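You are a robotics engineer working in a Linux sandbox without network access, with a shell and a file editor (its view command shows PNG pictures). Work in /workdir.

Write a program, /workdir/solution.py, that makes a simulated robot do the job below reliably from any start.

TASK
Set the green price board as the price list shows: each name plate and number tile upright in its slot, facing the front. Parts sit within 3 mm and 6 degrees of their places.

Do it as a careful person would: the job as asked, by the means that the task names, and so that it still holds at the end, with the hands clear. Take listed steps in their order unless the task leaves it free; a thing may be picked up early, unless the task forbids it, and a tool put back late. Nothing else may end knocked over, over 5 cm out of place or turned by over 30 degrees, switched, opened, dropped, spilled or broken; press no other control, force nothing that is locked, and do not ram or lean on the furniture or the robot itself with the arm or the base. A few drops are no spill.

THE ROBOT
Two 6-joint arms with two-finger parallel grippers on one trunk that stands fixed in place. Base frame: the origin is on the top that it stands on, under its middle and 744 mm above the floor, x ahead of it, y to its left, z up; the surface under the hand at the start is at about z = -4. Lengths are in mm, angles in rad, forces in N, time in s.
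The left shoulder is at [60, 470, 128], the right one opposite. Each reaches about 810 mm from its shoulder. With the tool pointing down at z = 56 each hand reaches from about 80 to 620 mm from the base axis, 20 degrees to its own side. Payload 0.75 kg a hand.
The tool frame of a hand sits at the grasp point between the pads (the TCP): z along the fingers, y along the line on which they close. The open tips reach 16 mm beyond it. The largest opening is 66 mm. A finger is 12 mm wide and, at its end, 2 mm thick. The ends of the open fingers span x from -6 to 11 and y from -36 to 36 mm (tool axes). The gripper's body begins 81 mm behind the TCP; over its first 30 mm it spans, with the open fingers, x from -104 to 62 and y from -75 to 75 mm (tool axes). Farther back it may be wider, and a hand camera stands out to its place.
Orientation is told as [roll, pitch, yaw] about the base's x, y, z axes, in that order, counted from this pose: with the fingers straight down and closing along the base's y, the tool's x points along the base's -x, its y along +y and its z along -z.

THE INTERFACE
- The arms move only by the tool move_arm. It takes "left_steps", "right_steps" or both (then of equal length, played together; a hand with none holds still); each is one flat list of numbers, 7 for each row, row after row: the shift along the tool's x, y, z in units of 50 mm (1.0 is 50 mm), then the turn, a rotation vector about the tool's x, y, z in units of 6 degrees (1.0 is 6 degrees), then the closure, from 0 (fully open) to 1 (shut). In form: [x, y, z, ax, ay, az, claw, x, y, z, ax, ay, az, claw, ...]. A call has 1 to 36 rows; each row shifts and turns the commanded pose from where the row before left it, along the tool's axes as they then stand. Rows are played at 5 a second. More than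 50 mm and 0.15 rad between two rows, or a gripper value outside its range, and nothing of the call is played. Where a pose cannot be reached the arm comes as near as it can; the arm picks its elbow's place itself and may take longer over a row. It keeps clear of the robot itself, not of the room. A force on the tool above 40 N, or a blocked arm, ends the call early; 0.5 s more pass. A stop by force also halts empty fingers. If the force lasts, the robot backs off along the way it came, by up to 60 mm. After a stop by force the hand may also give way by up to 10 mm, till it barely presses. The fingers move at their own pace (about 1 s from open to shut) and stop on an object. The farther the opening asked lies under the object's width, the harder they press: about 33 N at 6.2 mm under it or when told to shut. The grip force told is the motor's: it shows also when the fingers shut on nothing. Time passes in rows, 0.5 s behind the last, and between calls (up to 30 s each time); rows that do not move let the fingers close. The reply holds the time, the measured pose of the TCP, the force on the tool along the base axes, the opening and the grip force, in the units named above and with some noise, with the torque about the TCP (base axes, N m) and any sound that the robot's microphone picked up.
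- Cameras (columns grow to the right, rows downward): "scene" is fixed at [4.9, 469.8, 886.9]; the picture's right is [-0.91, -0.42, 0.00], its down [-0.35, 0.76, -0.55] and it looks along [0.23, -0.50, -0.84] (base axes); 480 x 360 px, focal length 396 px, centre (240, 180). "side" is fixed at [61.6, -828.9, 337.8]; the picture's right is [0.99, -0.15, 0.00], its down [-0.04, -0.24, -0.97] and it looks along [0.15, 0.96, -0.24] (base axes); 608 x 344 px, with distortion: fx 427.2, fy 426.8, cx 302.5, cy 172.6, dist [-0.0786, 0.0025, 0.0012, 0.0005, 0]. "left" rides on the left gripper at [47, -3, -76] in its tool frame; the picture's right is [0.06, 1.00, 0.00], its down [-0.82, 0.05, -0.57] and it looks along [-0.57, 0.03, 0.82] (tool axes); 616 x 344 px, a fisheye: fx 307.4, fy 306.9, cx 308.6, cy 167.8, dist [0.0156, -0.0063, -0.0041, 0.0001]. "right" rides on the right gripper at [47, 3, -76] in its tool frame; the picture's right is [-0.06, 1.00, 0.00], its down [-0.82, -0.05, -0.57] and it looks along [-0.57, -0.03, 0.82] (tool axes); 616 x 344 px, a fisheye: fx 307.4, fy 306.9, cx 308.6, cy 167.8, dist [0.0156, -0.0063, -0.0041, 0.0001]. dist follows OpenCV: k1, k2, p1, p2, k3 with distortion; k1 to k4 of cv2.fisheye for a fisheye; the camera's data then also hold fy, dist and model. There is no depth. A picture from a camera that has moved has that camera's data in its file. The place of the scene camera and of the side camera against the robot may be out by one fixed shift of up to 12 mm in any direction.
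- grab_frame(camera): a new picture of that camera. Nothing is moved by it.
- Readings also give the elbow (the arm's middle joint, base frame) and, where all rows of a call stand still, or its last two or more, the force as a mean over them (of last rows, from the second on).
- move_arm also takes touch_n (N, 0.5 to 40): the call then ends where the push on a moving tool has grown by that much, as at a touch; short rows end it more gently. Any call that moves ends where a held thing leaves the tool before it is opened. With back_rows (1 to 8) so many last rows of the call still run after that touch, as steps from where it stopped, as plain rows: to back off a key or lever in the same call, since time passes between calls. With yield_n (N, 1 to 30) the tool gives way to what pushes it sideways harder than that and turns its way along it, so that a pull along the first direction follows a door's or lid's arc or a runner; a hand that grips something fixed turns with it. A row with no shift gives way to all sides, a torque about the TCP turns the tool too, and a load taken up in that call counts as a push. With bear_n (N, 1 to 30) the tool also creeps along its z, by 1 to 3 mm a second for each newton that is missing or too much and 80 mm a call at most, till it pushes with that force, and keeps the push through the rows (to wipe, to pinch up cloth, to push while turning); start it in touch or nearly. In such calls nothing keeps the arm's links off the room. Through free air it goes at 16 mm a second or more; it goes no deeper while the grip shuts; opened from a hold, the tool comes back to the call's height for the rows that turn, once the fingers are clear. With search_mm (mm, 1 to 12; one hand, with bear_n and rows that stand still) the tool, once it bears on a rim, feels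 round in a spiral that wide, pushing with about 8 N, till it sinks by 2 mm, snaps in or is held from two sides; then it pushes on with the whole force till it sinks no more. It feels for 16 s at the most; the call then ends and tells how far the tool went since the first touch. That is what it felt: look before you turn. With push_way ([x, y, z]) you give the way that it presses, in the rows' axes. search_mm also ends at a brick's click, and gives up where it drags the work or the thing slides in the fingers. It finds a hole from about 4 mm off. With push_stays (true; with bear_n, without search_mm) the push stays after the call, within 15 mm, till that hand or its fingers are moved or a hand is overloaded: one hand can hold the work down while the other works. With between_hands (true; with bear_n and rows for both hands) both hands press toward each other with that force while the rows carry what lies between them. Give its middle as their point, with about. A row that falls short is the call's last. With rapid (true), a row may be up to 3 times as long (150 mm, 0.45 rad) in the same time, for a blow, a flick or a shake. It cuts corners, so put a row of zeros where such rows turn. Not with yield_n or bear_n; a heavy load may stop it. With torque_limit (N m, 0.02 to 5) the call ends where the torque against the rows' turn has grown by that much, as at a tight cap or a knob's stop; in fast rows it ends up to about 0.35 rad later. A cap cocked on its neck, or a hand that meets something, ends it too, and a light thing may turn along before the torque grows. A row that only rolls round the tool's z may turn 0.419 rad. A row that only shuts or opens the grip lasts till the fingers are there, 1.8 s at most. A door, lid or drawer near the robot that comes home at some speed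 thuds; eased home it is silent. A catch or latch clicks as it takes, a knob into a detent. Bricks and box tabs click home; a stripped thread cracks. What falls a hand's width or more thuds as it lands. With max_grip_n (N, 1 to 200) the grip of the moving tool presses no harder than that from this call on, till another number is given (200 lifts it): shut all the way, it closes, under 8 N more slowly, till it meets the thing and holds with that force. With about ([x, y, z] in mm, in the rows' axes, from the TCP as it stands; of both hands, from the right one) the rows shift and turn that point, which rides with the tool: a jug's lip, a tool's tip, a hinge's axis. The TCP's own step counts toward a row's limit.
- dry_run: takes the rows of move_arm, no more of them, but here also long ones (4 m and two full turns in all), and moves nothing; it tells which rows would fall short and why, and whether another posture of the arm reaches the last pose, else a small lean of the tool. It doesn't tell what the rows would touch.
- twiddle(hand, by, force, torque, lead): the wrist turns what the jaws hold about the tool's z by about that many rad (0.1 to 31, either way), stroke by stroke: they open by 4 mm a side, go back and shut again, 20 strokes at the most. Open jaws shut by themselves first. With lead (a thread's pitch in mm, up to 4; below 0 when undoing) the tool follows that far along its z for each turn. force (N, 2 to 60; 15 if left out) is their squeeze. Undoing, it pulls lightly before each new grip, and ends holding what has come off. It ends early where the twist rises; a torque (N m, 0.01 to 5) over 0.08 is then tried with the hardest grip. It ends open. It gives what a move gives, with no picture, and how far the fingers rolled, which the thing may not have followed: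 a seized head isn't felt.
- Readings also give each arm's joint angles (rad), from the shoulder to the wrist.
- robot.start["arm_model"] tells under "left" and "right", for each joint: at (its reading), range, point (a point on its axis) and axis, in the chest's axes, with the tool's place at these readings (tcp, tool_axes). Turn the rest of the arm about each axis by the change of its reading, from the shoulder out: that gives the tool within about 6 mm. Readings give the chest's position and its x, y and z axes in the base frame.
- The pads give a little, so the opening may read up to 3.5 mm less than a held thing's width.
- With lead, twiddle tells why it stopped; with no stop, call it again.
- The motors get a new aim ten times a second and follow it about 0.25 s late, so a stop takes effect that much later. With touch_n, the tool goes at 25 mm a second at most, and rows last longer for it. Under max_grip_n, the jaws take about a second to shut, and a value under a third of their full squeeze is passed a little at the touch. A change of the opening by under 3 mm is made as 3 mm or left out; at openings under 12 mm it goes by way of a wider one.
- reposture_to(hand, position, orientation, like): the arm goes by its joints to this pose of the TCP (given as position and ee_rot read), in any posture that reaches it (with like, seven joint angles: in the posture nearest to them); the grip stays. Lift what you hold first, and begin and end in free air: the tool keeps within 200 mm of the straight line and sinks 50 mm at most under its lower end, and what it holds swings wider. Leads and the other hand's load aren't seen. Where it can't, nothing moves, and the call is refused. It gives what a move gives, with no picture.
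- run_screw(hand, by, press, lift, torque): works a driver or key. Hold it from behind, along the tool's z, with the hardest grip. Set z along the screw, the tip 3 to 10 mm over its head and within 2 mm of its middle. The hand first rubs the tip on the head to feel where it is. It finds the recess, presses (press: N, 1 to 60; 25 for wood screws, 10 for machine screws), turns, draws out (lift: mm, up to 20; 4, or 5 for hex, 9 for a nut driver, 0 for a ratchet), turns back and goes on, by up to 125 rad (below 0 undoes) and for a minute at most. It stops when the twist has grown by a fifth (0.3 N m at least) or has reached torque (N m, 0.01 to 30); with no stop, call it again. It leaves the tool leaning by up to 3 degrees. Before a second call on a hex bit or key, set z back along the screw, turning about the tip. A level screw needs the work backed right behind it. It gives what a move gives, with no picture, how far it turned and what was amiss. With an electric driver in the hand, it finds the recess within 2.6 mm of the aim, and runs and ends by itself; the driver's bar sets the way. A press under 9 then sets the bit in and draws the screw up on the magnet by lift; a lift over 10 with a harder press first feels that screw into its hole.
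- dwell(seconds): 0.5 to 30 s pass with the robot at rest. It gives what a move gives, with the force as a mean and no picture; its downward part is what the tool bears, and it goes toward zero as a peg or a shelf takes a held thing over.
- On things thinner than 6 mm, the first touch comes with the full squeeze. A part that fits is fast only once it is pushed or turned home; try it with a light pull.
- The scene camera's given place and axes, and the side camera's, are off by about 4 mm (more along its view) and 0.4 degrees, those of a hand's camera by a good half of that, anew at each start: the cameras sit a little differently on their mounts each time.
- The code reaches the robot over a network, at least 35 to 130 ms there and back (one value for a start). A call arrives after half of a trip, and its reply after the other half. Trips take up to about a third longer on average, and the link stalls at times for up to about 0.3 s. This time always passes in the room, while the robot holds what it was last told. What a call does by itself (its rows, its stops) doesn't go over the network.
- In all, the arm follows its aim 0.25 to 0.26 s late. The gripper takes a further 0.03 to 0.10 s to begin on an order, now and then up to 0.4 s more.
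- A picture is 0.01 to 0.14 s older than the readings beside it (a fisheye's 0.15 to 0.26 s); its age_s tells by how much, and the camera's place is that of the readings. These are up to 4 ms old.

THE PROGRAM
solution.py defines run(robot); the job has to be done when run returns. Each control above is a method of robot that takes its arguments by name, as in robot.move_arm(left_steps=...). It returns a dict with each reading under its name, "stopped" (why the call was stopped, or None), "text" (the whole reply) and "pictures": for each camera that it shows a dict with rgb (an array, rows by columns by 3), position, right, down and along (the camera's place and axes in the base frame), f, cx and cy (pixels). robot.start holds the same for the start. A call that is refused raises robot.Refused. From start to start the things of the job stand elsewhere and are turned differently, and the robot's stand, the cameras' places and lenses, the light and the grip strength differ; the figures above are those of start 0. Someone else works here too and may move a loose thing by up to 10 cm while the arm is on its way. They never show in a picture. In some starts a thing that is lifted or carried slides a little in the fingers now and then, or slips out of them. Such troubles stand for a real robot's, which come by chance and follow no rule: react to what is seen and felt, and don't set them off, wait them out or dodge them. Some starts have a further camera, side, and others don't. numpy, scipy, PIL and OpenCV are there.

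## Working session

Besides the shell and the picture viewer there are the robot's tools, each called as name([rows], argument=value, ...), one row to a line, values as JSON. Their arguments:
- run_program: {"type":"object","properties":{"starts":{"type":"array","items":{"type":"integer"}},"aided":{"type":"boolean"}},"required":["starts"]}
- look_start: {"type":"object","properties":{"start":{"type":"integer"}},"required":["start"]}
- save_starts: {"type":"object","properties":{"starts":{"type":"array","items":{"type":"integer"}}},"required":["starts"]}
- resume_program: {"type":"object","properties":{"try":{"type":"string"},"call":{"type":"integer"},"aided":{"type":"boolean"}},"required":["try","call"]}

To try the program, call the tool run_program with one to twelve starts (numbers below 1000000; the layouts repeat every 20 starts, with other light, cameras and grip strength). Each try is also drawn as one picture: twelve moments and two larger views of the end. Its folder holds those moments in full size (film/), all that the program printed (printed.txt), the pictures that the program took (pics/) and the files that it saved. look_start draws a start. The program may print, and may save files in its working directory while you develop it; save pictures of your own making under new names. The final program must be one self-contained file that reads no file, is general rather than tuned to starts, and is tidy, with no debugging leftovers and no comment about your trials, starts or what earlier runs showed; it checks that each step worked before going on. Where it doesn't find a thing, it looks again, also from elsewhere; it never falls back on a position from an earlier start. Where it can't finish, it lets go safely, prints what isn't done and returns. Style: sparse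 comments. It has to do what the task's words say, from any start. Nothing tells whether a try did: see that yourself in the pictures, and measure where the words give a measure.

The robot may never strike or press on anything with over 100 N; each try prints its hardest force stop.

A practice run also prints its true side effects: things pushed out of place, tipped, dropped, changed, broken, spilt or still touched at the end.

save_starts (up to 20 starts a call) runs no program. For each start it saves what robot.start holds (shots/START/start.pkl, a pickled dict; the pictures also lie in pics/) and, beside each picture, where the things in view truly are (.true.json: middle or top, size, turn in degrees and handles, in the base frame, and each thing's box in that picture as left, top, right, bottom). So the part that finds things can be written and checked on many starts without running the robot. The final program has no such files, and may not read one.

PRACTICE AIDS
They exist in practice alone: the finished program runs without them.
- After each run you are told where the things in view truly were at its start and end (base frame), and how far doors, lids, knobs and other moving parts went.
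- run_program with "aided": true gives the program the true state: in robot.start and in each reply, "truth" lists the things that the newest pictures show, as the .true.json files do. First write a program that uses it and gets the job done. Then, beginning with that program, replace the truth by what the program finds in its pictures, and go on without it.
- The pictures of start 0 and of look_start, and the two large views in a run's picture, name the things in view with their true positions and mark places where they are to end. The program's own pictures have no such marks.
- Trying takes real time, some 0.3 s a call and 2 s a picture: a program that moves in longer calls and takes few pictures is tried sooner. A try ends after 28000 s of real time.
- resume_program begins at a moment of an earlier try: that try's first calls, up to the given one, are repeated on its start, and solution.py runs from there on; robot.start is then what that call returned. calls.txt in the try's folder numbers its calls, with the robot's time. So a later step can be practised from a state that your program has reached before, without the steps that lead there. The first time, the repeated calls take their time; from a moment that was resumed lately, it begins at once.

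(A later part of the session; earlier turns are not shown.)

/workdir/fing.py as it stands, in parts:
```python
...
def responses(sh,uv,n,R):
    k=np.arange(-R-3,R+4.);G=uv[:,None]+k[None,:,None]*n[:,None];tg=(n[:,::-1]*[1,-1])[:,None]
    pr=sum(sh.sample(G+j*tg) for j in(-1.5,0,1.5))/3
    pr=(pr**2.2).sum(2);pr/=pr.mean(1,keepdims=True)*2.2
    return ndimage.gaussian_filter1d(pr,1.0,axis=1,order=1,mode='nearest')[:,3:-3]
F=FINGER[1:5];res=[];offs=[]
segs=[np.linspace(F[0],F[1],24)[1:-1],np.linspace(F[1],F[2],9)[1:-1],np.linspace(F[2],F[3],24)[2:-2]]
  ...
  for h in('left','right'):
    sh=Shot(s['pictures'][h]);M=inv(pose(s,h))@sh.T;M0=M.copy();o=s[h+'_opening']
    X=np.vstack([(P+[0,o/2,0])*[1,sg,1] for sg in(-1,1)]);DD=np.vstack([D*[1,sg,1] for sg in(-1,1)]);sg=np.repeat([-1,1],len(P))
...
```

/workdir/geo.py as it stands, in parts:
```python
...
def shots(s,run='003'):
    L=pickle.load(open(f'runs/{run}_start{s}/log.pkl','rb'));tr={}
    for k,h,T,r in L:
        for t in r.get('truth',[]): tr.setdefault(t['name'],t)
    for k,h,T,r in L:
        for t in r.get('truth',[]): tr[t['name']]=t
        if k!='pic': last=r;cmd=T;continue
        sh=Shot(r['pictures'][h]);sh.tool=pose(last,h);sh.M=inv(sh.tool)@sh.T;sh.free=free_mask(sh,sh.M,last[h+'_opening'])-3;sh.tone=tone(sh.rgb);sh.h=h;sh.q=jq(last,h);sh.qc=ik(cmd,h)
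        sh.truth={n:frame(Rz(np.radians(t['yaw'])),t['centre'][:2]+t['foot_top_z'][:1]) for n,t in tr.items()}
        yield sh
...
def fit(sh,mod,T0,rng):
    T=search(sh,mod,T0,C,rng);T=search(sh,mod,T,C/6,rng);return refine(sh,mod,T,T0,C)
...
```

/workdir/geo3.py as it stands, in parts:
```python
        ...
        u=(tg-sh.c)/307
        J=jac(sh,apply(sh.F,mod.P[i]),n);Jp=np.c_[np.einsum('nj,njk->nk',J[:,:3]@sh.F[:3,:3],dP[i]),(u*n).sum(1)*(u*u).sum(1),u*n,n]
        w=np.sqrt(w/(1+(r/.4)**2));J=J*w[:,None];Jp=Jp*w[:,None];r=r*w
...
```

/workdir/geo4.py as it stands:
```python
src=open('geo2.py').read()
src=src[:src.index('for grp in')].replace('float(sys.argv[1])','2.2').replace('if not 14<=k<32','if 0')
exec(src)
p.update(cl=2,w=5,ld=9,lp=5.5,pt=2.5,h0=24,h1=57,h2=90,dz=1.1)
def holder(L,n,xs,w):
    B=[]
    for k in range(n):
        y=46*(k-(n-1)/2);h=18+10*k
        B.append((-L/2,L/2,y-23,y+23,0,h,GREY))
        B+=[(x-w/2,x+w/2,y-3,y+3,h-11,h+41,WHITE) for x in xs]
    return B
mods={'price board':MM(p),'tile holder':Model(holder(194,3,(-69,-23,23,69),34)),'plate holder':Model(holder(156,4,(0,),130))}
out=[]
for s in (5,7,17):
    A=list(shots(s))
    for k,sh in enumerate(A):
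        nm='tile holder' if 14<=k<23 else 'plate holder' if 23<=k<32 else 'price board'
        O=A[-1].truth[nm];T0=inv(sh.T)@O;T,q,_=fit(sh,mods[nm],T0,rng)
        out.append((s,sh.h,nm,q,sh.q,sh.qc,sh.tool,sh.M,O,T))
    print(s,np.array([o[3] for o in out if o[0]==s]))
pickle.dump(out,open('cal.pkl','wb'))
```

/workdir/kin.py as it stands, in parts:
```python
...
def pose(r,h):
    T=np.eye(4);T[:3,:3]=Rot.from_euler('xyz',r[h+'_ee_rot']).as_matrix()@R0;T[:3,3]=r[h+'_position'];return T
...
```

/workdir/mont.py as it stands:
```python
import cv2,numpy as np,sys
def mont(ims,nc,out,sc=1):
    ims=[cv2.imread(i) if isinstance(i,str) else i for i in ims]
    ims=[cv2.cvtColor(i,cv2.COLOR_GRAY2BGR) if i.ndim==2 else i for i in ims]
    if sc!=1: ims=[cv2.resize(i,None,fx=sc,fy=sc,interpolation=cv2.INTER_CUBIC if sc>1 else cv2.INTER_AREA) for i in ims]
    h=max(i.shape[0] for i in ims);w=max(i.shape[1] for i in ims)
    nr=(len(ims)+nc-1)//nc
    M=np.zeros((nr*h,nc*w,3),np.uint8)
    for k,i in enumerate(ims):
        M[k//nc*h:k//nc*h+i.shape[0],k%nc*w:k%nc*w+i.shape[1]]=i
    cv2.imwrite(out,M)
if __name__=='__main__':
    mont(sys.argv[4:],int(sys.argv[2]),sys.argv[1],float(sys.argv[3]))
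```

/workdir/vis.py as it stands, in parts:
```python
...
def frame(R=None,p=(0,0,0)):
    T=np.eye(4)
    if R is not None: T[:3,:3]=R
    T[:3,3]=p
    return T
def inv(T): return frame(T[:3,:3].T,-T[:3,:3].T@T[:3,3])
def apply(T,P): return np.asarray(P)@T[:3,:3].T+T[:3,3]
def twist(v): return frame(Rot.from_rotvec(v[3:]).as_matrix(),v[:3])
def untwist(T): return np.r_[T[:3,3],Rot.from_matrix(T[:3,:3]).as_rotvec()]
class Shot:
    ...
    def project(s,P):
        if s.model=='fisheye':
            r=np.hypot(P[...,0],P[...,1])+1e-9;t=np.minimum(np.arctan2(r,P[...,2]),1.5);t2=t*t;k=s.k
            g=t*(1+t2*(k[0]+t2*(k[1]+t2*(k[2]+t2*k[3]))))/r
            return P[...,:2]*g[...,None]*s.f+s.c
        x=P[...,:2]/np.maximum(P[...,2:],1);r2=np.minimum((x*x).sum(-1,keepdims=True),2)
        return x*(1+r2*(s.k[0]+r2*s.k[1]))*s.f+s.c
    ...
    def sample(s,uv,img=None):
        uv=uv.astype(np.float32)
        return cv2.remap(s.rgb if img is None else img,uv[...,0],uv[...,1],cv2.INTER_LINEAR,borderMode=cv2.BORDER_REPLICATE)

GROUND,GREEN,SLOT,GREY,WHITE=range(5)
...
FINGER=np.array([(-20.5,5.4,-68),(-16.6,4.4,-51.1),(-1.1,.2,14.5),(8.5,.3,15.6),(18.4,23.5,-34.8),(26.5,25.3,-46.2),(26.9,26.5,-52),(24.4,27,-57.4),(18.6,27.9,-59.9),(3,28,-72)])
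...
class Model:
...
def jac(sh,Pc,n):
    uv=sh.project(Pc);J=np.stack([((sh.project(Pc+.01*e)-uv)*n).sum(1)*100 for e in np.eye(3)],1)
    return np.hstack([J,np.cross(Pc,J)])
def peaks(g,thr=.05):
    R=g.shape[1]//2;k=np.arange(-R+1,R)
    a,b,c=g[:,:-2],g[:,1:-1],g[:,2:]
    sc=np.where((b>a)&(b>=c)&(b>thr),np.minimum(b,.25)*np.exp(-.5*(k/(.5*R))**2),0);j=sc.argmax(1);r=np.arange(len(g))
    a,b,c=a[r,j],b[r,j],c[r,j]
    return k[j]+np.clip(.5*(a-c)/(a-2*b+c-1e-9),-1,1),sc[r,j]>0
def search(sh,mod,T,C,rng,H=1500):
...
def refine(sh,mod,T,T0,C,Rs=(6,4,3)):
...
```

run_program(starts=[1,2,6,8,11,12,15,18], aided=true)

```text
start 1: the program ran to its end; ended at 33 s after 25 calls; force stops 0; side effects: none; picture: runs/004_start1/film.png
truly, at the start (base frame, mm): price board middle [268.0, 47.0, 52.0], turned -109.0 degrees; kiwi name plate middle [379.0, 380.0, 55.0], turned -78.0 degrees; number zero tile middle [93.0, -187.0, 25.0], turned -84.0 degrees; number seven tile middle [190.0, -222.0, 45.0], turned -84.0 degrees; number five tile middle [149.0, -273.0, 35.0], turned -84.0 degrees; avocado name plate middle [244.0, 351.0, 25.0], turned -78.0 degrees; number one tile middle [103.0, -278.0, 25.0], turned -84.0 degrees; number four tile middle [144.0, -228.0, 35.0], turned -84.0 degrees; number eight tile middle [195.0, -268.0, 45.0], turned -84.0 degrees; lime name plate middle [289.0, 360.0, 35.0], turned -78.0 degrees; number zero tile middle [98.0, -233.0, 25.0], turned -84.0 degrees; number five tile middle [154.0, -319.0, 35.0], turned -84.0 degrees; number nine tile middle [200.0, -314.0, 45.0], turned -84.0 degrees; number six tile middle [184.0, -177.0, 45.0], turned -84.0 degrees; price list middle [512.0, -39.0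, 125.0], turned -95.0 degrees; number three tile middle [139.0, -182.0, 35.0], turned -84.0 degrees
truly, at the end (base frame, mm): price board middle [268.0, 47.0, 52.0], turned -109.0 degrees; kiwi name plate middle [379.0, 380.0, 55.0], turned -78.0 degrees; number zero tile middle [93.0, -187.0, 25.0], turned -84.0 degrees; number seven tile middle [190.0, -222.0, 45.0], turned -84.0 degrees; number five tile middle [149.0, -273.0, 35.0], turned -84.0 degrees; avocado name plate middle [244.0, 351.0, 25.0], turned -78.0 degrees; number one tile middle [103.0, -278.0, 25.0], turned -84.0 degrees; number four tile middle [144.0, -228.0, 35.0], turned -84.0 degrees; number eight tile middle [195.0, -268.0, 45.0], turned -84.0 degrees; lime name plate middle [289.0, 360.0, 35.0], turned -78.0 degrees; number zero tile middle [98.0, -233.0, 25.0], turned -84.0 degrees; number five tile middle [154.0, -319.0, 35.0], turned -84.0 degrees; number nine tile middle [200.0, -314.0, 45.0], turned -84.0 degrees; lemon name plate middle [334.0, 370.0, 45.0], turned -78.0 degrees; plate holder middle [312.0, 365.0, 16.0], turned -78.0 degrees; number two tile middle [109.0, -324.0, 25.0], turned -84.0 degrees

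start 2: the program ran to its end; ended at 32 s after 25 calls; force stops 0; side effects: none; picture: runs/004_start2/film.png
truly, at the start (base frame, mm): price board middle [306.0, 15.0, 57.0], turned -105.0 degrees; kiwi name plate middle [492.0, 333.0, 60.0], turned -94.0 degrees; number zero tile middle [327.0, -208.0, 30.0], turned -102.0 degrees; number seven tile middle [408.0, -273.0, 50.0], turned -102.0 degrees; number five tile middle [353.0, -308.0, 40.0], turned -102.0 degrees; avocado name plate middle [354.0, 342.0, 30.0], turned -94.0 degrees; number one tile middle [308.0, -298.0, 30.0], turned -102.0 degrees; number four tile middle [363.0, -263.0, 40.0], turned -102.0 degrees; number eight tile middle [398.0, -318.0, 50.0], turned -102.0 degrees; lime name plate middle [400.0, 339.0, 40.0], turned -94.0 degrees; number zero tile middle [318.0, -253.0, 30.0], turned -102.0 degrees; number five tile middle [343.0, -353.0, 40.0], turned -102.0 degrees; number nine tile middle [388.0, -363.0, 50.0], turned -102.0 degrees; number three tile middle [372.0, -218.0, 40.0], turned -102.0 degrees; number six tile middle [417.0, -228.0, 50.0], turned -102.0 degrees; number two tile middle [298.0, -343.0, 30.0], turned -102.0 degrees
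truly, at the end (base frame, mm): price board middle [306.0, 15.0, 57.0], turned -105.0 degrees; kiwi name plate middle [492.0, 333.0, 60.0], turned -94.0 degrees; number zero tile middle [327.0, -208.0, 30.0], turned -102.0 degrees; number seven tile middle [408.0, -273.0, 50.0], turned -102.0 degrees; number five tile middle [353.0, -308.0, 40.0], turned -102.0 degrees; avocado name plate middle [354.0, 342.0, 30.0], turned -94.0 degrees; number one tile middle [308.0, -298.0, 30.0], turned -102.0 degrees; number four tile middle [363.0, -263.0, 40.0], turned -102.0 degrees; number eight tile middle [398.0, -318.0, 50.0], turned -102.0 degrees; lime name plate middle [400.0, 339.0, 40.0], turned -94.0 degrees; number zero tile middle [318.0, -253.0, 30.0], turned -102.0 degrees; number five tile middle [343.0, -353.0, 40.0], turned -102.0 degrees; number nine tile middle [388.0, -363.0, 50.0], turned -102.0 degrees; number two tile middle [298.0, -343.0, 30.0], turned -102.0 degrees; lemon name plate middle [446.0, 336.0, 50.0], turned -94.0 degrees; plate holder middle [423.0, 338.0, 21.0], turned -94.0 degrees

start 6: the program ran to its end; ended at 33 s after 25 calls; force stops 0; side effects: none; picture: runs/004_start6/film.png
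truly, at the start (base frame, mm): price board middle [401.0, 8.0, 52.0], turned -88.0 degrees; kiwi name plate middle [327.0, 356.0, 55.0], turned -49.0 degrees; number zero tile middle [304.0, -276.0, 25.0], turned -71.0 degrees; number seven tile middle [406.0, -289.0, 45.0], turned -71.0 degrees; number five tile middle [378.0, -348.0, 35.0], turned -71.0 degrees; avocado name plate middle [222.0, 267.0, 25.0], turned -49.0 degrees; number one tile middle [335.0, -363.0, 25.0], turned -71.0 degrees; number four tile middle [363.0, -305.0, 35.0], turned -71.0 degrees; number eight tile middle [421.0, -333.0, 45.0], turned -71.0 degrees; lime name plate middle [257.0, 297.0, 35.0], turned -49.0 degrees; number zero tile middle [319.0, -320.0, 25.0], turned -71.0 degrees; number five tile middle [393.0, -391.0, 35.0], turned -71.0 degrees; number nine tile middle [437.0, -376.0, 45.0], turned -71.0 degrees; number two tile middle [350.0, -407.0, 25.0], turned -71.0 degrees; number six tile middle [391.0, -246.0, 45.0], turned -71.0 degrees; tile holder middle [370.0, -326.0, 11.0], turned -71.0 degrees
truly, at the end (base frame, mm): price board middle [401.0, 8.0, 52.0], turned -88.0 degrees; kiwi name plate middle [327.0, 356.0, 55.0], turned -49.0 degrees; number zero tile middle [304.0, -276.0, 25.0], turned -71.0 degrees; number seven tile middle [406.0, -289.0, 45.0], turned -71.0 degrees; number five tile middle [378.0, -348.0, 35.0], turned -71.0 degrees; avocado name plate middle [222.0, 267.0, 25.0], turned -49.0 degrees; number one tile middle [335.0, -363.0, 25.0], turned -71.0 degrees; number four tile middle [363.0, -305.0, 35.0], turned -71.0 degrees; number eight tile middle [421.0, -333.0, 45.0], turned -71.0 degrees; lime name plate middle [257.0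, 297.0, 35.0], turned -49.0 degrees; number zero tile middle [319.0, -320.0, 25.0], turned -71.0 degrees; number five tile middle [393.0, -391.0, 35.0], turned -71.0 degrees; number nine tile middle [437.0, -376.0, 45.0], turned -71.0 degrees; number two tile middle [350.0, -407.0, 25.0], turned -71.0 degrees; lemon name plate middle [292.0, 327.0, 45.0], turned -49.0 degrees; plate holder middle [274.0, 312.0, 16.0], turned -49.0 degrees

start 8: the program ran to its end; ended at 33 s after 25 calls; force stops 0; side effects: none; picture: runs/004_start8/film.png
truly, at the start (base frame, mm): price board middle [307.0, -20.0, 55.0], turned -90.0 degrees; kiwi name plate middle [278.0, 243.0, 58.0], turned -93.0 degrees; number zero tile middle [295.0, -275.0, 28.0], turned -115.0 degrees; number seven tile middle [359.0, -355.0, 48.0], turned -115.0 degrees; number five tile middle [298.0, -377.0, 38.0], turned -115.0 degrees; avocado name plate middle [140.0, 250.0, 28.0], turned -93.0 degrees; number one tile middle [256.0, -358.0, 28.0], turned -115.0 degrees; number four tile middle [317.0, -336.0, 38.0], turned -115.0 degrees; number eight tile middle [339.0, -397.0, 48.0], turned -115.0 degrees; lime name plate middle [186.0, 248.0, 38.0], turned -93.0 degrees; number zero tile middle [275.0, -316.0, 28.0], turned -115.0 degrees; number five tile middle [278.0, -419.0, 38.0], turned -115.0 degrees; number nine tile middle [320.0, -439.0, 48.0], turned -115.0 degrees; number six tile middle [378.0, -313.0, 48.0], turned -115.0 degrees; tile holder middle [307.0, -357.0, 14.0], turned -115.0 degrees; number two tile middle [237.0, -400.0, 28.0], turned -115.0 degrees
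truly, at the end (base frame, mm): price board middle [307.0, -20.0, 55.0], turned -90.0 degrees; kiwi name plate middle [278.0, 243.0, 58.0], turned -93.0 degrees; number zero tile middle [295.0, -275.0, 28.0], turned -115.0 degrees; number seven tile middle [359.0, -355.0, 48.0], turned -115.0 degrees; number five tile middle [298.0, -377.0, 38.0], turned -115.0 degrees; avocado name plate middle [140.0, 250.0, 28.0], turned -93.0 degrees; number one tile middle [256.0, -358.0, 28.0], turned -115.0 degrees; number four tile middle [317.0, -336.0, 38.0], turned -115.0 degrees; number eight tile middle [339.0, -397.0, 48.0], turned -115.0 degrees; lime name plate middle [186.0, 248.0, 38.0], turned -93.0 degrees; number zero tile middle [275.0, -316.0, 28.0], turned -115.0 degrees; number five tile middle [278.0, -419.0, 38.0], turned -115.0 degrees; number nine tile middle [320.0, -439.0, 48.0], turned -115.0 degrees; number two tile middle [237.0, -400.0, 28.0], turned -115.0 degrees; tile holder middle [307.0, -357.0, 14.0], turned -115.0 degrees; number six tile middle [378.0, -313.0, 48.0], turned -115.0 degrees

start 11: the program ran to its end; ended at 32 s after 25 calls; force stops 0; side effects: none; picture: runs/004_start11/film.png
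truly, at the start (base frame, mm): price board middle [345.0, 79.0, 57.0], turned -53.0 degrees; kiwi name plate middle [368.0, 374.0, 60.0], turned -97.0 degrees; number zero tile middle [262.0, -196.0, 30.0], turned -71.0 degrees; number seven tile middle [364.0, -210.0, 50.0], turned -71.0 degrees; number five tile middle [336.0, -268.0, 40.0], turned -71.0 degrees; avocado name plate middle [231.0, 391.0, 30.0], turned -97.0 degrees; number one tile middle [292.0, -283.0, 30.0], turned -71.0 degrees; number four tile middle [320.0, -225.0, 40.0], turned -71.0 degrees; number eight tile middle [379.0, -253.0, 50.0], turned -71.0 degrees; lime name plate middle [276.0, 385.0, 40.0], turned -97.0 degrees; number zero tile middle [277.0, -240.0, 30.0], turned -71.0 degrees; number five tile middle [351.0, -312.0, 40.0], turned -71.0 degrees; number nine tile middle [394.0, -296.0, 50.0], turned -71.0 degrees; number six tile middle [349.0, -166.0, 50.0], turned -71.0 degrees; number three tile middle [305.0, -181.0, 40.0], turned -71.0 degrees; tile holder middle [328.0, -246.0, 16.0], turned -71.0 degrees
truly, at the end (base frame, mm): price board middle [345.0, 79.0, 57.0], turned -53.0 degrees; kiwi name plate middle [368.0, 374.0, 60.0], turned -97.0 degrees; number zero tile middle [262.0, -196.0, 30.0], turned -71.0 degrees; number seven tile middle [364.0, -210.0, 50.0], turned -71.0 degrees; number five tile middle [336.0, -268.0, 40.0], turned -71.0 degrees; avocado name plate middle [231.0, 391.0, 30.0], turned -97.0 degrees; number one tile middle [292.0, -283.0, 30.0], turned -71.0 degrees; number four tile middle [320.0, -225.0, 40.0], turned -71.0 degrees; number eight tile middle [379.0, -253.0, 50.0], turned -71.0 degrees; lime name plate middle [276.0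, 385.0, 40.0], turned -97.0 degrees; number zero tile middle [277.0, -240.0, 30.0], turned -71.0 degrees; number five tile middle [351.0, -312.0, 40.0], turned -71.0 degrees; number nine tile middle [394.0, -296.0, 50.0], turned -71.0 degrees; lemon name plate middle [322.0, 380.0, 50.0], turned -97.0 degrees; plate holder middle [299.0, 383.0, 21.0], turned -97.0 degrees; number two tile middle [307.0, -327.0, 30.0], turned -71.0 degrees

start 12: the program ran to its end; ended at 32 s after 25 calls; force stops 0; side effects: none; picture: runs/004_start12/film.png
truly, at the start (base frame, mm): price board middle [366.0, 72.0, 57.0], turned -79.0 degrees; kiwi name plate middle [320.0, 359.0, 60.0], turned -106.0 degrees; number zero tile middle [331.0, -205.0, 30.0], turned -79.0 degrees; number seven tile middle [430.0, -231.0, 50.0], turned -79.0 degrees; number five tile middle [394.0, -286.0, 40.0], turned -79.0 degrees; avocado name plate middle [187.0, 398.0, 30.0], turned -106.0 degrees; number one tile middle [349.0, -295.0, 30.0], turned -79.0 degrees; number four tile middle [385.0, -241.0, 40.0], turned -79.0 degrees; number eight tile middle [439.0, -277.0, 50.0], turned -79.0 degrees; lime name plate middle [232.0, 385.0, 40.0], turned -106.0 degrees; number zero tile middle [340.0, -250.0, 30.0], turned -79.0 degrees; number five tile middle [404.0, -331.0, 40.0], turned -79.0 degrees; number nine tile middle [449.0, -322.0, 50.0], turned -79.0 degrees; number three tile middle [376.0, -196.0, 40.0], turned -79.0 degrees; number six tile middle [421.0, -186.0, 50.0], turned -79.0 degrees; lemon name plate middle [276.0, 372.0, 50.0], turned -106.0 degrees
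truly, at the end (base frame, mm): price board middle [366.0, 72.0, 57.0], turned -79.0 degrees; kiwi name plate middle [320.0, 359.0, 60.0], turned -106.0 degrees; number zero tile middle [331.0, -205.0, 30.0], turned -79.0 degrees; number seven tile middle [430.0, -231.0, 50.0], turned -79.0 degrees; number five tile middle [394.0, -286.0, 40.0], turned -79.0 degrees; avocado name plate middle [187.0, 398.0, 30.0], turned -106.0 degrees; number one tile middle [349.0, -295.0, 30.0], turned -79.0 degrees; number four tile middle [385.0, -241.0, 40.0], turned -79.0 degrees; number eight tile middle [439.0, -277.0, 50.0], turned -79.0 degrees; lime name plate middle [232.0, 385.0, 40.0], turned -106.0 degrees; number zero tile middle [340.0, -250.0, 30.0], turned -79.0 degrees; number five tile middle [404.0, -331.0, 40.0], turned -79.0 degrees; number nine tile middle [449.0, -322.0, 50.0], turned -79.0 degrees; lemon name plate middle [276.0, 372.0, 50.0], turned -106.0 degrees; plate holder middle [254.0, 379.0, 21.0], turned -106.0 degrees; number two tile middle [358.0, -340.0, 30.0], turned -79.0 degrees

start 15: the program ran to its end; ended at 33 s after 25 calls; force stops 0; side effects: none; picture: runs/004_start15/film.png
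truly, at the start (base frame, mm): price board middle [304.0, 65.0, 56.0], turned 93.0 degrees; kiwi name plate middle [362.0, 368.0, 59.0], turned -88.0 degrees; number zero tile middle [223.0, -179.0, 29.0], turned -94.0 degrees; number seven tile middle [312.0, -231.0, 49.0], turned -94.0 degrees; number five tile middle [263.0, -274.0, 39.0], turned -94.0 degrees; avocado name plate middle [224.0, 363.0, 29.0], turned -88.0 degrees; number one tile middle [217.0, -271.0, 29.0], turned -94.0 degrees; number four tile middle [266.0, -228.0, 39.0], turned -94.0 degrees; number eight tile middle [309.0, -277.0, 49.0], turned -94.0 degrees; lime name plate middle [270.0, 365.0, 39.0], turned -88.0 degrees; number zero tile middle [220.0, -225.0, 29.0], turned -94.0 degrees; number five tile middle [260.0, -320.0, 39.0], turned -94.0 degrees; number nine tile middle [306.0, -323.0, 49.0], turned -94.0 degrees; number six tile middle [315.0, -185.0, 49.0], turned -94.0 degrees; number three tile middle [269.0, -182.0, 39.0], turned -94.0 degrees; price list middle [498.0, 42.0, 128.0], turned -89.0 degrees
truly, at the end (base frame, mm): price board middle [304.0, 65.0, 56.0], turned 93.0 degrees; kiwi name plate middle [362.0, 368.0, 59.0], turned -88.0 degrees; number zero tile middle [223.0, -179.0, 29.0], turned -94.0 degrees; number seven tile middle [312.0, -231.0, 49.0], turned -94.0 degrees; number five tile middle [263.0, -274.0, 39.0], turned -94.0 degrees; avocado name plate middle [224.0, 363.0, 29.0], turned -88.0 degrees; number one tile middle [217.0, -271.0, 29.0], turned -94.0 degrees; number four tile middle [266.0, -228.0, 39.0], turned -94.0 degrees; number eight tile middle [309.0, -277.0, 49.0], turned -94.0 degrees; lime name plate middle [270.0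, 365.0, 39.0], turned -88.0 degrees; number zero tile middle [220.0, -225.0, 29.0], turned -94.0 degrees; number five tile middle [260.0, -320.0, 39.0], turned -94.0 degrees; number nine tile middle [306.0, -323.0, 49.0], turned -94.0 degrees; lemon name plate middle [316.0, 366.0, 49.0], turned -88.0 degrees; plate holder middle [293.0, 366.0, 20.0], turned -88.0 degrees; number two tile middle [214.0, -317.0, 29.0], turned -94.0 degrees

start 18: the program ran to its end; ended at 32 s after 25 calls; force stops 0; side effects: none; picture: runs/004_start18/film.png
truly, at the start (base frame, mm): price board middle [370.0, 57.0, 60.0], turned -85.0 degrees; kiwi name plate middle [453.0, 340.0, 63.0], turned -114.0 degrees; number zero tile middle [217.0, -228.0, 33.0], turned -88.0 degrees; number seven tile middle [310.0, -271.0, 53.0], turned -88.0 degrees; number five tile middle [266.0, -318.0, 43.0], turned -88.0 degrees; avocado name plate middle [327.0, 396.0, 33.0], turned -114.0 degrees; number one tile middle [220.0, -320.0, 33.0], turned -88.0 degrees; number four tile middle [264.0, -272.0, 43.0], turned -88.0 degrees; number eight tile middle [312.0, -317.0, 53.0], turned -88.0 degrees; lime name plate middle [369.0, 377.0, 43.0], turned -114.0 degrees; number zero tile middle [218.0, -274.0, 33.0], turned -88.0 degrees; number five tile middle [267.0, -364.0, 43.0], turned -88.0 degrees; number nine tile middle [313.0, -362.0, 53.0], turned -88.0 degrees; number six tile middle [309.0, -225.0, 53.0], turned -88.0 degrees; number three tile middle [263.0, -226.0, 43.0], turned -88.0 degrees; tile holder middle [265.0, -295.0, 19.0], turned -88.0 degrees
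truly, at the end (base frame, mm): price board middle [370.0, 57.0, 60.0], turned -85.0 degrees; kiwi name plate middle [453.0, 340.0, 63.0], turned -114.0 degrees; number zero tile middle [217.0, -228.0, 33.0], turned -88.0 degrees; number seven tile middle [310.0, -271.0, 53.0], turned -88.0 degrees; number five tile middle [266.0, -318.0, 43.0], turned -88.0 degrees; avocado name plate middle [327.0, 396.0, 33.0], turned -114.0 degrees; number one tile middle [220.0, -320.0, 33.0], turned -88.0 degrees; number four tile middle [264.0, -272.0, 43.0], turned -88.0 degrees; number eight tile middle [312.0, -317.0, 53.0], turned -88.0 degrees; lime name plate middle [369.0, 377.0, 43.0], turned -114.0 degrees; number zero tile middle [218.0, -274.0, 33.0], turned -88.0 degrees; number five tile middle [267.0, -364.0, 43.0], turned -88.0 degrees; number nine tile middle [313.0, -362.0, 53.0], turned -88.0 degrees; lemon name plate middle [411.0, 358.0, 53.0], turned -114.0 degrees; number two tile middle [221.0, -366.0, 33.0], turned -88.0 degrees; plate holder middle [390.0, 368.0, 24.0], turned -114.0 degrees
```

```bash
cd /workdir; python3 - <<'E'
import pickle,cv2,numpy as np
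from mont import mont
ims=[]
for s in (1,2,6,8,15):
    L=pickle.load(open(f'runs/004_start{s}/log.pkl','rb'))
    P=[r['pictures'][h]['rgb'][...,::-1].copy() for k,h,T,r in L if k=='pic']
    ims+=[P[i] for i in (0,1,7,3 if s!=8 else 5)]
mont(ims,4,'v/a.png',.75)
E
```

```text
(no output)
```

View /workdir/v/a.png

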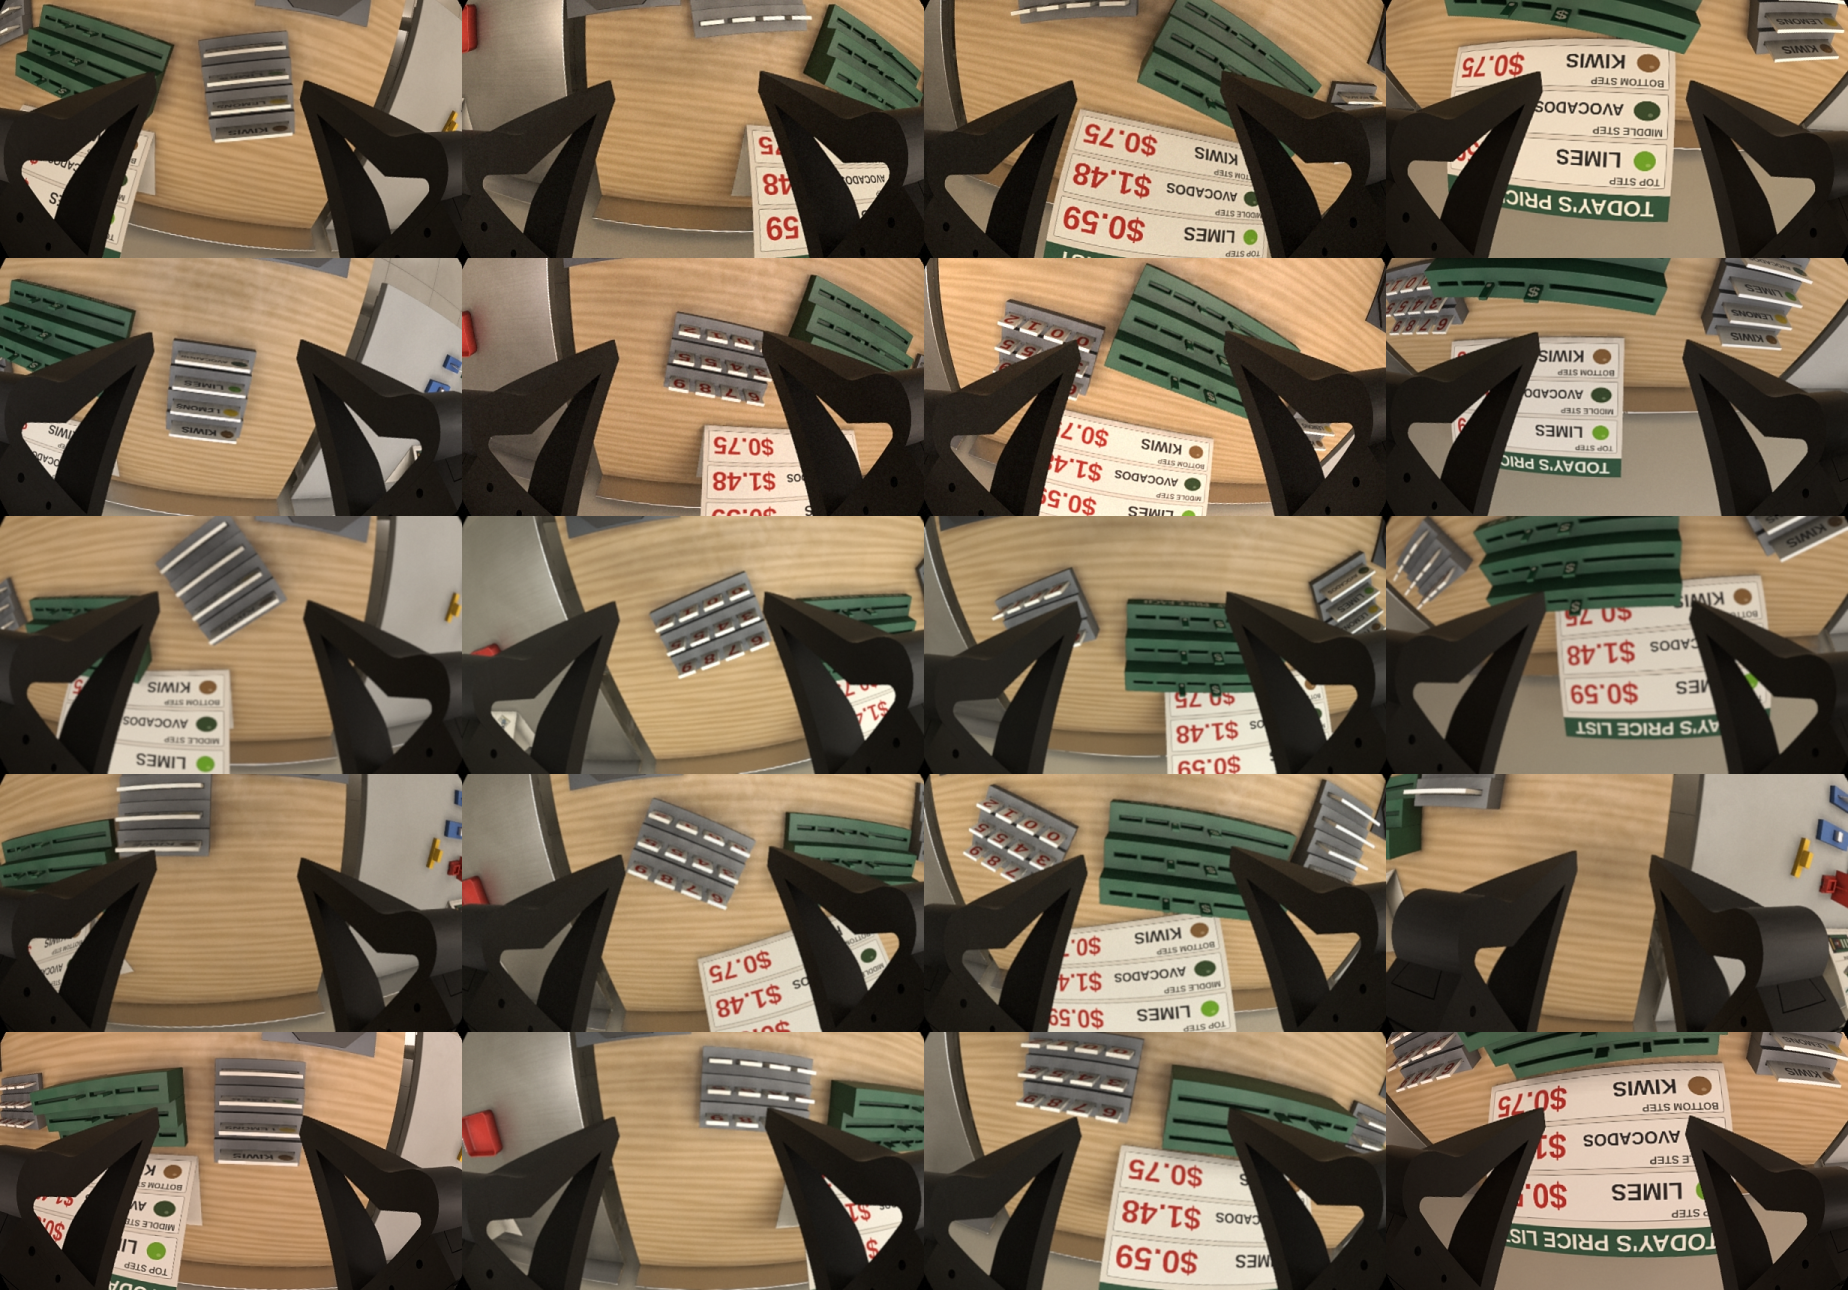

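```bash
cd /workdir; cat > fing2.py <<'E'
src=open('fing.py').read();exec(src[:src.index('F=FINGER')])
from mont import mont
F=np.array([(-16.6,4.4,-51.1),(-8.8,2.3,-18),(-1.1,.2,14.5),(8.5,.3,15.6),(18.4,23.5,-34.8)])
Wt=np.vstack([np.linspace(np.eye(5)[k],np.eye(5)[k+1],n)[a:-b] for k,(n,a,b) in enumerate([(14,1,1),(14,1,1),(10,2,2),(24,3,4)])]);seg=np.argmax(Wt>0,1)
cams=[]
for s in (1,2,6,8,11,12,15,18):
    L=pickle.load(open(f'runs/004_start{s}/log.pkl','rb'))
    for hh in('left','right'):
        S=[]
        for k,h,T,r in L:
            if k!='pic': last=r
            elif h==hh: sh=Shot(r['pictures'][h]);sh.o=last[h+'_opening'];sh.M=inv(pose(last,h))@sh.T;S.append(sh)
        M=S[-1].M.copy();cams.append([S[-3:],M,M.copy()])
print([x.o for x in cams[0][0]],cams[0][2].round(4).tolist(),cams[1][2].round(4).tolist())
for it,R in enumerate([20,16,12,8,8,6,6,5,5,4,4,4,4]):
    H=np.eye(15)*.3;b=np.zeros(15);res=[]
    for c in cams:
        M=c[1];JJ=[];JF=[];dd=[];oks=[]
        for sh in c[0]:
            for sg in(-1,1):
                X=(Wt@F+[0,sh.o/2,0])*[1,sg,1];DD=(F[seg+1]-F[seg])*[1,sg,1]
                Pc=apply(inv(M),X);uv=sh.project(Pc);t=sh.project(apply(inv(M),X+.01*DD))-uv;t/=np.linalg.norm(t,axis=1)[:,None];n=t[:,::-1]*[1,-1]*sg
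                d,ok=peaks(responses(sh,uv,n,R));J=jac(sh,Pc,n);JJ.append(J);dd.append(d);oks.append(ok&(uv[:,1]<340))
                JF.append(np.einsum('nk,nj->nkj',Wt,J[:,:3]@M[:3,:3].T*[1,sg,1]).reshape(-1,15))
        J=np.vstack(JJ);JF=np.vstack(JF);d=np.concatenate(dd);ok=np.concatenate(oks);x=np.zeros(6);Pi=np.diag(1/np.array([1.5]*3+[.003]*3)**2)*.3;e=untwist(inv(M)@c[2])
        for k in range(8):
            w=ok/(1+((d-J@x)/max(.7,R/(1+k*.5)))**2)**2;A=(J.T*w)@J+Pi;x=np.linalg.solve(A,J.T@(w*d)-Pi@e)
        c[1]=M@inv(twist(x));r=d-J@x;res.append(np.where(ok,r,np.nan));B=(J.T*w)@JF
        H+=(JF.T*w)@JF-B.T@np.linalg.solve(A,B);b+=JF.T@(w*r)
    if it>1: F+=np.linalg.solve(H,b).reshape(5,3)
E=np.array([np.r_[c[1][:3,3]-c[2][:3,3],np.degrees(untwist(inv(c[2])@c[1])[3:])] for c in cams]);print(F);print(E.T,E.mean(0),E.std(0));print(np.nanmedian(np.abs(res),1));print(np.nanmedian(res,0).reshape(6,-1)[:,::3])
# list
from geo import shots
ims=[]
for s,k in((1,3),(1,7),(8,7)):
    sh=list(shots(s,'004'))[k];im=cv2.resize(sh.rgb[::-1,::-1,::-1].astype(np.uint8),None,fx=2,fy=2,interpolation=cv2.INTER_CUBIC);ims.append(im[:,150:1050])
mont(ims[:2],2,'v/a.png')
E
python3 fing2.py
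```

```text
[66.1, 33.0, 5.9] [[0.0609, -0.8175, -0.5727, 46.6201], [0.9981, 0.0506, 0.034, -2.7453], [0.0012, -0.5737, 0.8191, -76.0058], [0.0, 0.0, 0.0, 1.0]] [[-0.058, -0.8177, -0.5727, 47.0937], [0.9983, -0.0475, -0.0333, 3.0546], [0.0, -0.5737, 0.8191, -77.4711], [0.0, 0.0, 0.0, 1.0]]
[[-24.66   6.35 -49.05]
 [-12.76   3.   -16.36]
 [ -1.4   -0.23  14.15]
 [  8.83   0.01  15.21]
 [ 17.84  24.61 -34.68]]
[[-0.59 -1.58  0.56 -0.62  0.24  0.01  1.57 -0.78 -1.1  -2.63 -1.26  3.02  1.8  -0.54  2.02 -0.14]
 [ 0.74  3.73  2.1   2.49  0.23  1.21  1.92 -1.28  0.96  0.4  -0.32  1.46  0.15  0.95  1.52  1.5 ]
 [-1.32  0.01 -1.02  0.26 -0.82  0.67 -2.25 -1.11  1.76  5.13  0.97 -2.94 -2.54  2.64  0.18  0.42]
 [-0.15 -0.02 -0.3  -0.02  0.18  0.18  0.03  0.04 -0.05  0.04  0.07 -0.02 -0.11 -0.01 -0.02  0.05]
 [ 0.26 -0.25  0.33 -0.32 -0.11 -0.08 -0.   -0.13  0.24  0.05  0.31  0.03  0.06 -0.24  0.18  0.03]
 [-0.01  0.07  0.3   0.01  0.    0.44  0.16  0.08  0.24 -0.01 -0.01 -0.05  0.02  0.05 -0.1  -0.12]] [-0.    1.11  0.   -0.01  0.02  0.07] [1.44 1.15 1.98 0.11 0.2  0.14]
[0.11 0.1  0.1  0.11 0.09 0.09 0.12 0.15 0.14 0.13 0.14 0.12 0.14 0.15 0.1  0.06]
[[ 0.12  0.08  0.04  0.    0.02  0.02  0.04  0.03  0.09 -0.1  -0.28 -0.19 -0.03  0.03  0.05  0.11]
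 [-0.04 -0.04  0.   -0.    0.02  0.06  0.03  0.    0.04 -0.17 -0.23 -0.13 -0.12 -0.02  0.05  0.09]
 [ 0.02 -0.01  0.01 -0.04 -0.01  0.03 -0.01  0.02 -0.02  0.06  0.07 -0.02  0.02  0.14  0.04  0.06]
 [-0.13 -0.02  0.04  0.03  0.01  0.02 -0.01  0.02  0.04  0.01  0.07  0.04  0.08  0.03 -0.04  0.01]
 [-0.08 -0.01 -0.01  0.04 -0.03 -0.02  0.02 -0.07  0.04  0.14  0.29  0.07  0.22  0.07 -0.01 -0.19]
 [ 0.01  0.03  0.04  0.04  0.05  0.01  0.01 -0.04  0.05  0.13  0.28  0.28  0.1   0.07 -0.12 -0.21]]Traceback (most recent call last):
  File "/workdir/fing2.py", line 36, in <module>
    sh=list(shots(s,'004'))[k];im=cv2.resize(sh.rgb[::-1,::-1,::-1].astype(np.uint8),None,fx=2,fy=2,interpolation=cv2.INTER_CUBIC);ims.append(im[:,150:1050])
       ~~~~^^^^^^^^^^^^^^^^
  File "/workdir/geo.py", line 26, in shots
    sh=Shot(r['pictures'][h]);sh.tool=pose(last,h);sh.M=inv(sh.tool)@sh.T;sh.free=free_mask(sh,sh.M,last[h+'_opening'])-3;sh.tone=tone(sh.rgb);sh.h=h;sh.q=jq(last,h);sh.qc=ik(cmd,h)
                                      ~~~~^^^^^^^^
  File "/workdir/kin.py", line 5, in pose
    T=np.eye(4);T[:3,:3]=Rot.from_euler('xyz',r[h+'_ee_rot']).as_matrix()@R0;T[:3,3]=r[h+'_position'];return T
                                              ~^^^^^^^^^^^^^
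KeyError: 'scene_ee_rot'
```

View /workdir/v/a.png

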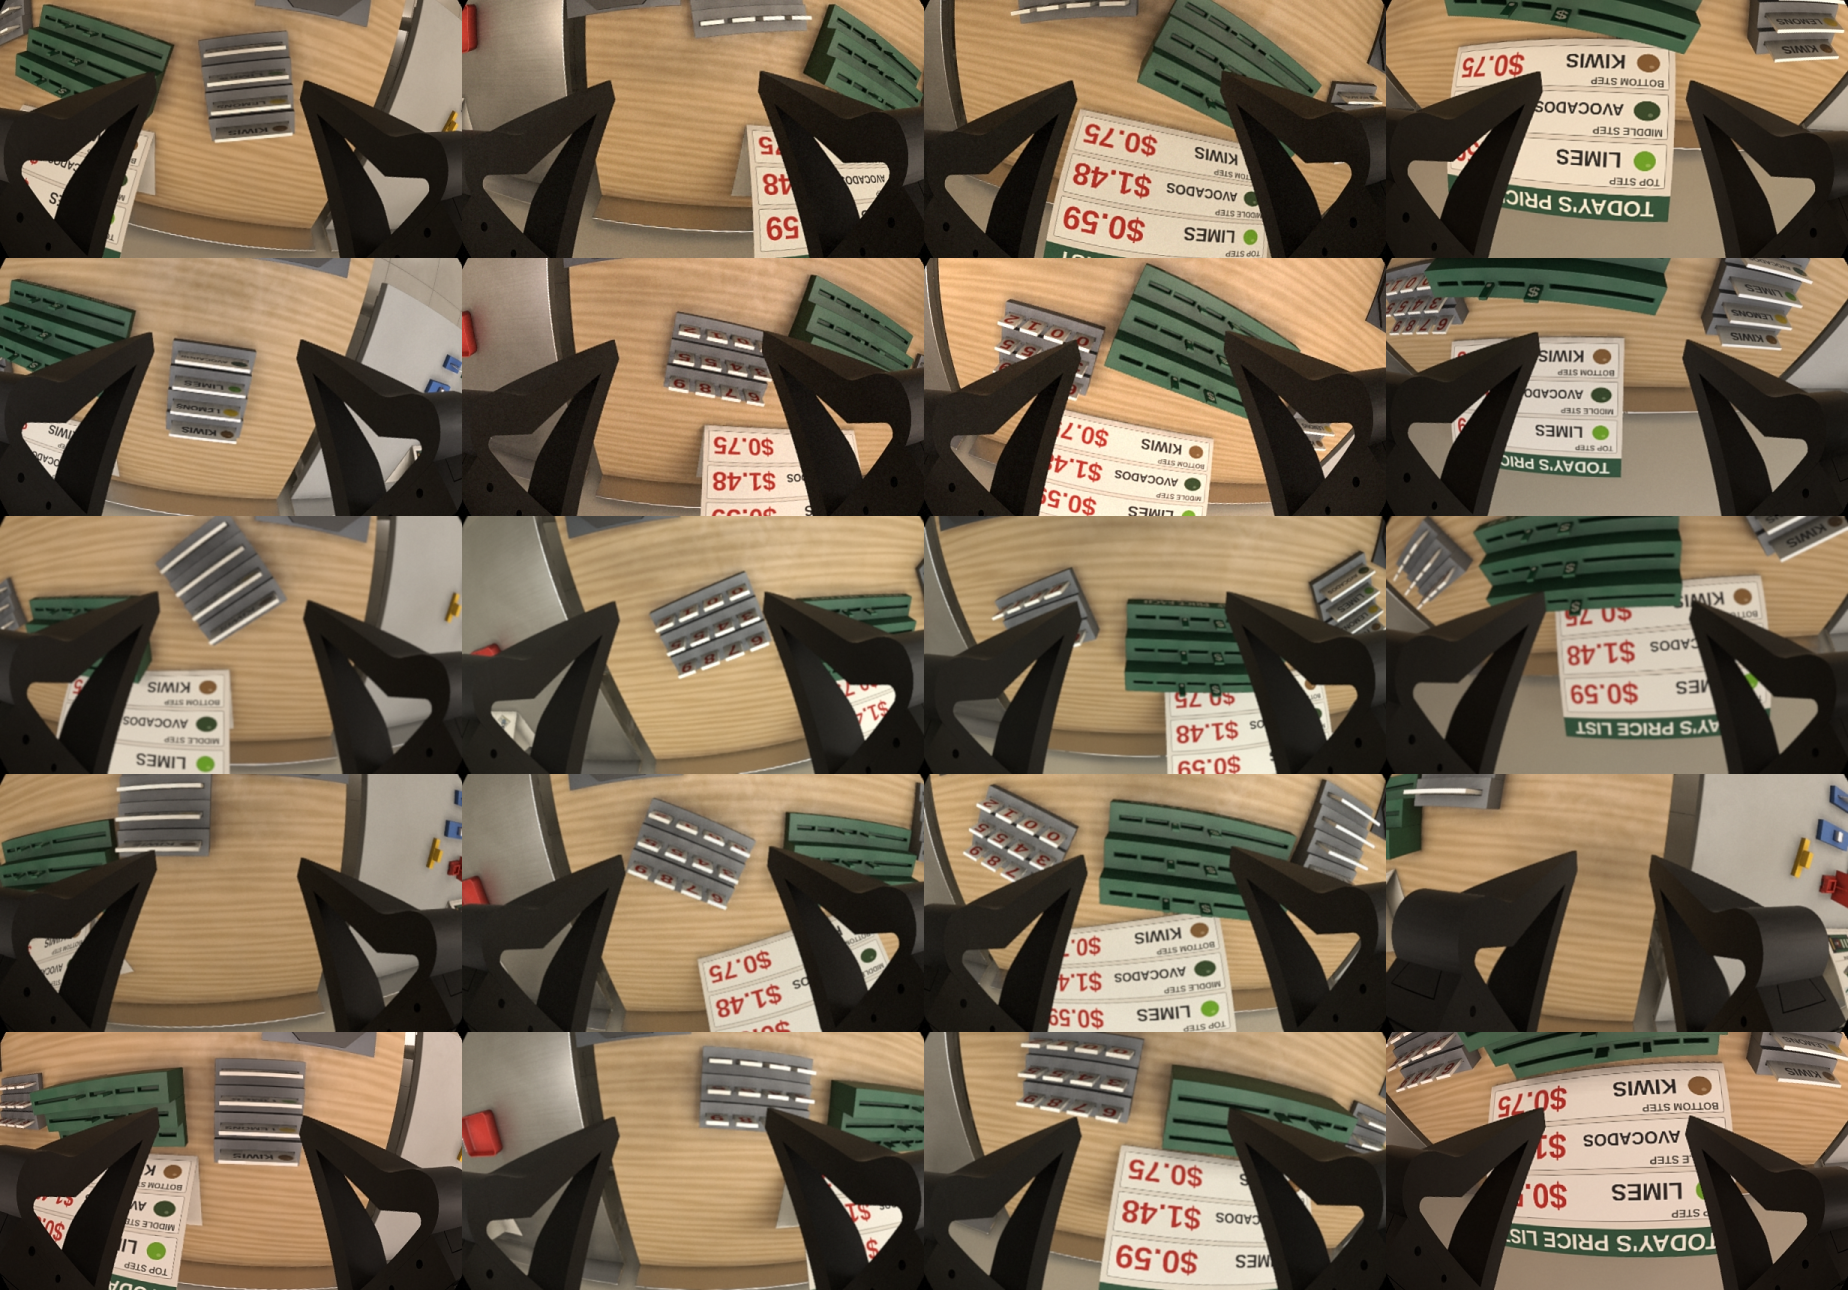

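```bash
cd /workdir; sed -i "s/        if k!='pic': last=r;cmd=T;continue/        if k!='pic': last=r;cmd=T;continue\n        if h=='scene': continue/" geo.py; cat > lst.py <<'E'
src=open('geo4.py').read();exec(src[:src.index('out=[]')])
def lm(p):
    return [(-210,210,0,p['L'],-1,0,WHITE),(-210,210,p['H'],p['L'],0,.01,GREEN)]
S=[]
for s in (1,15):
    for k,sh in enumerate(shots(s,'004')):
        if k in (2,3,7,8) :
            O=sh.truth['price board'];T,q,_=fit(sh,mods['price board'],inv(sh.T)@O,rng)
            if q>.8: sh.L=T@inv(O)@sh.truth['price list'];S.append(sh)
tilt=frame(Rot.from_euler('x',55,degrees=True).as_matrix(),(0,-95,3))
p=dict(L=320,H=272);mod=Model(lm(p),6)
for sh in S: sh.T0=sh.L@tilt;sh.F=sh.T0
Cs=C/25
for sh in S: sh.F=search(sh,mod,sh.T0,Cs*4,rng)
keys=list(p)
for it in range(12):
    mod=Model(lm(p),6);dP=[]
    for k in keys:
        q=dict(p);q[k]+=.1;dP.append((Model(lm(q),like=mod).P-mod.P)/.1)
    dP=np.stack(dP,2);H=np.eye(2)*.1;b=np.zeros(2)
    for sh in S:
        sh.F,sh.ql,(i,tg,n,w,r,cl)=refine(sh,mod,sh.F,sh.T0,Cs,(12,) if it<6 else (5,))
        J=jac(sh,apply(sh.F,mod.P[i]),n);Jp=np.einsum('nj,njk->nk',J[:,:3]@sh.F[:3,:3],dP[i])
        w=np.sqrt(w/(1+(r/2)**2));J=J*w[:,None];Jp=Jp*w[:,None];r=r*w
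        Jp-=J@np.linalg.solve(J.T@J+np.linalg.inv(Cs),J.T@Jp);H+=Jp.T@Jp;b+=Jp.T@r
    for k,x in zip(keys,np.linalg.solve(H,b)): p[k]+=x
print(p)
for sh in S: e=untwist(inv(sh.L)@sh.F);print(round(sh.ql,2),e[:3],np.degrees(e[3:]))
x,y=np.meshgrid(np.arange(-220,220,.3333),np.arange(335,-10,-.3333));acc=0;W=0
for sh in S:
    uv=sh.project(apply(sh.F,np.stack([x,y,0*x],-1)));w=(sh.sample(uv,sh.free)>6)*(sh.ql>.8)+1e-9;acc=acc+sh.sample(uv)*w[...,None];W=W+w
im=(acc/W[...,None]).astype(np.uint8)[...,::-1].copy()
for t in range(-200,220,20): cv2.putText(im,str(t),((t+220)*3+3,14),0,.45,(255,0,0));im[::6,(t+220)*3]=(255,0,0)
for t in range(0,335,20): cv2.putText(im,str(t),(0,(335-t)*3),0,.45,(255,0,0));im[(335-t)*3,::6]=(255,0,0)
cv2.imwrite('v/b.png',im)
E
python3 lst.py
```

```text
{'L': np.float64(313.4396991202613), 'H': np.float64(262.57683477868557)}
0.86 [ -0.64 -92.9    4.16] [55.15 -0.03  0.52]
0.83 [ -1.51 -94.58   5.88] [55.41  0.05 -0.02]
0.81 [ -6.   -93.15   7.01] [55.37  0.72 -0.32]
0.94 [  3.81 -95.46   7.84] [55.58 -0.49 -0.52]
0.85 [  7.94 -95.96   4.87] [55.06 -0.95 -0.1 ]
0.97 [  0.02 -93.44   4.26] [55.04  0.13 -0.66]
```

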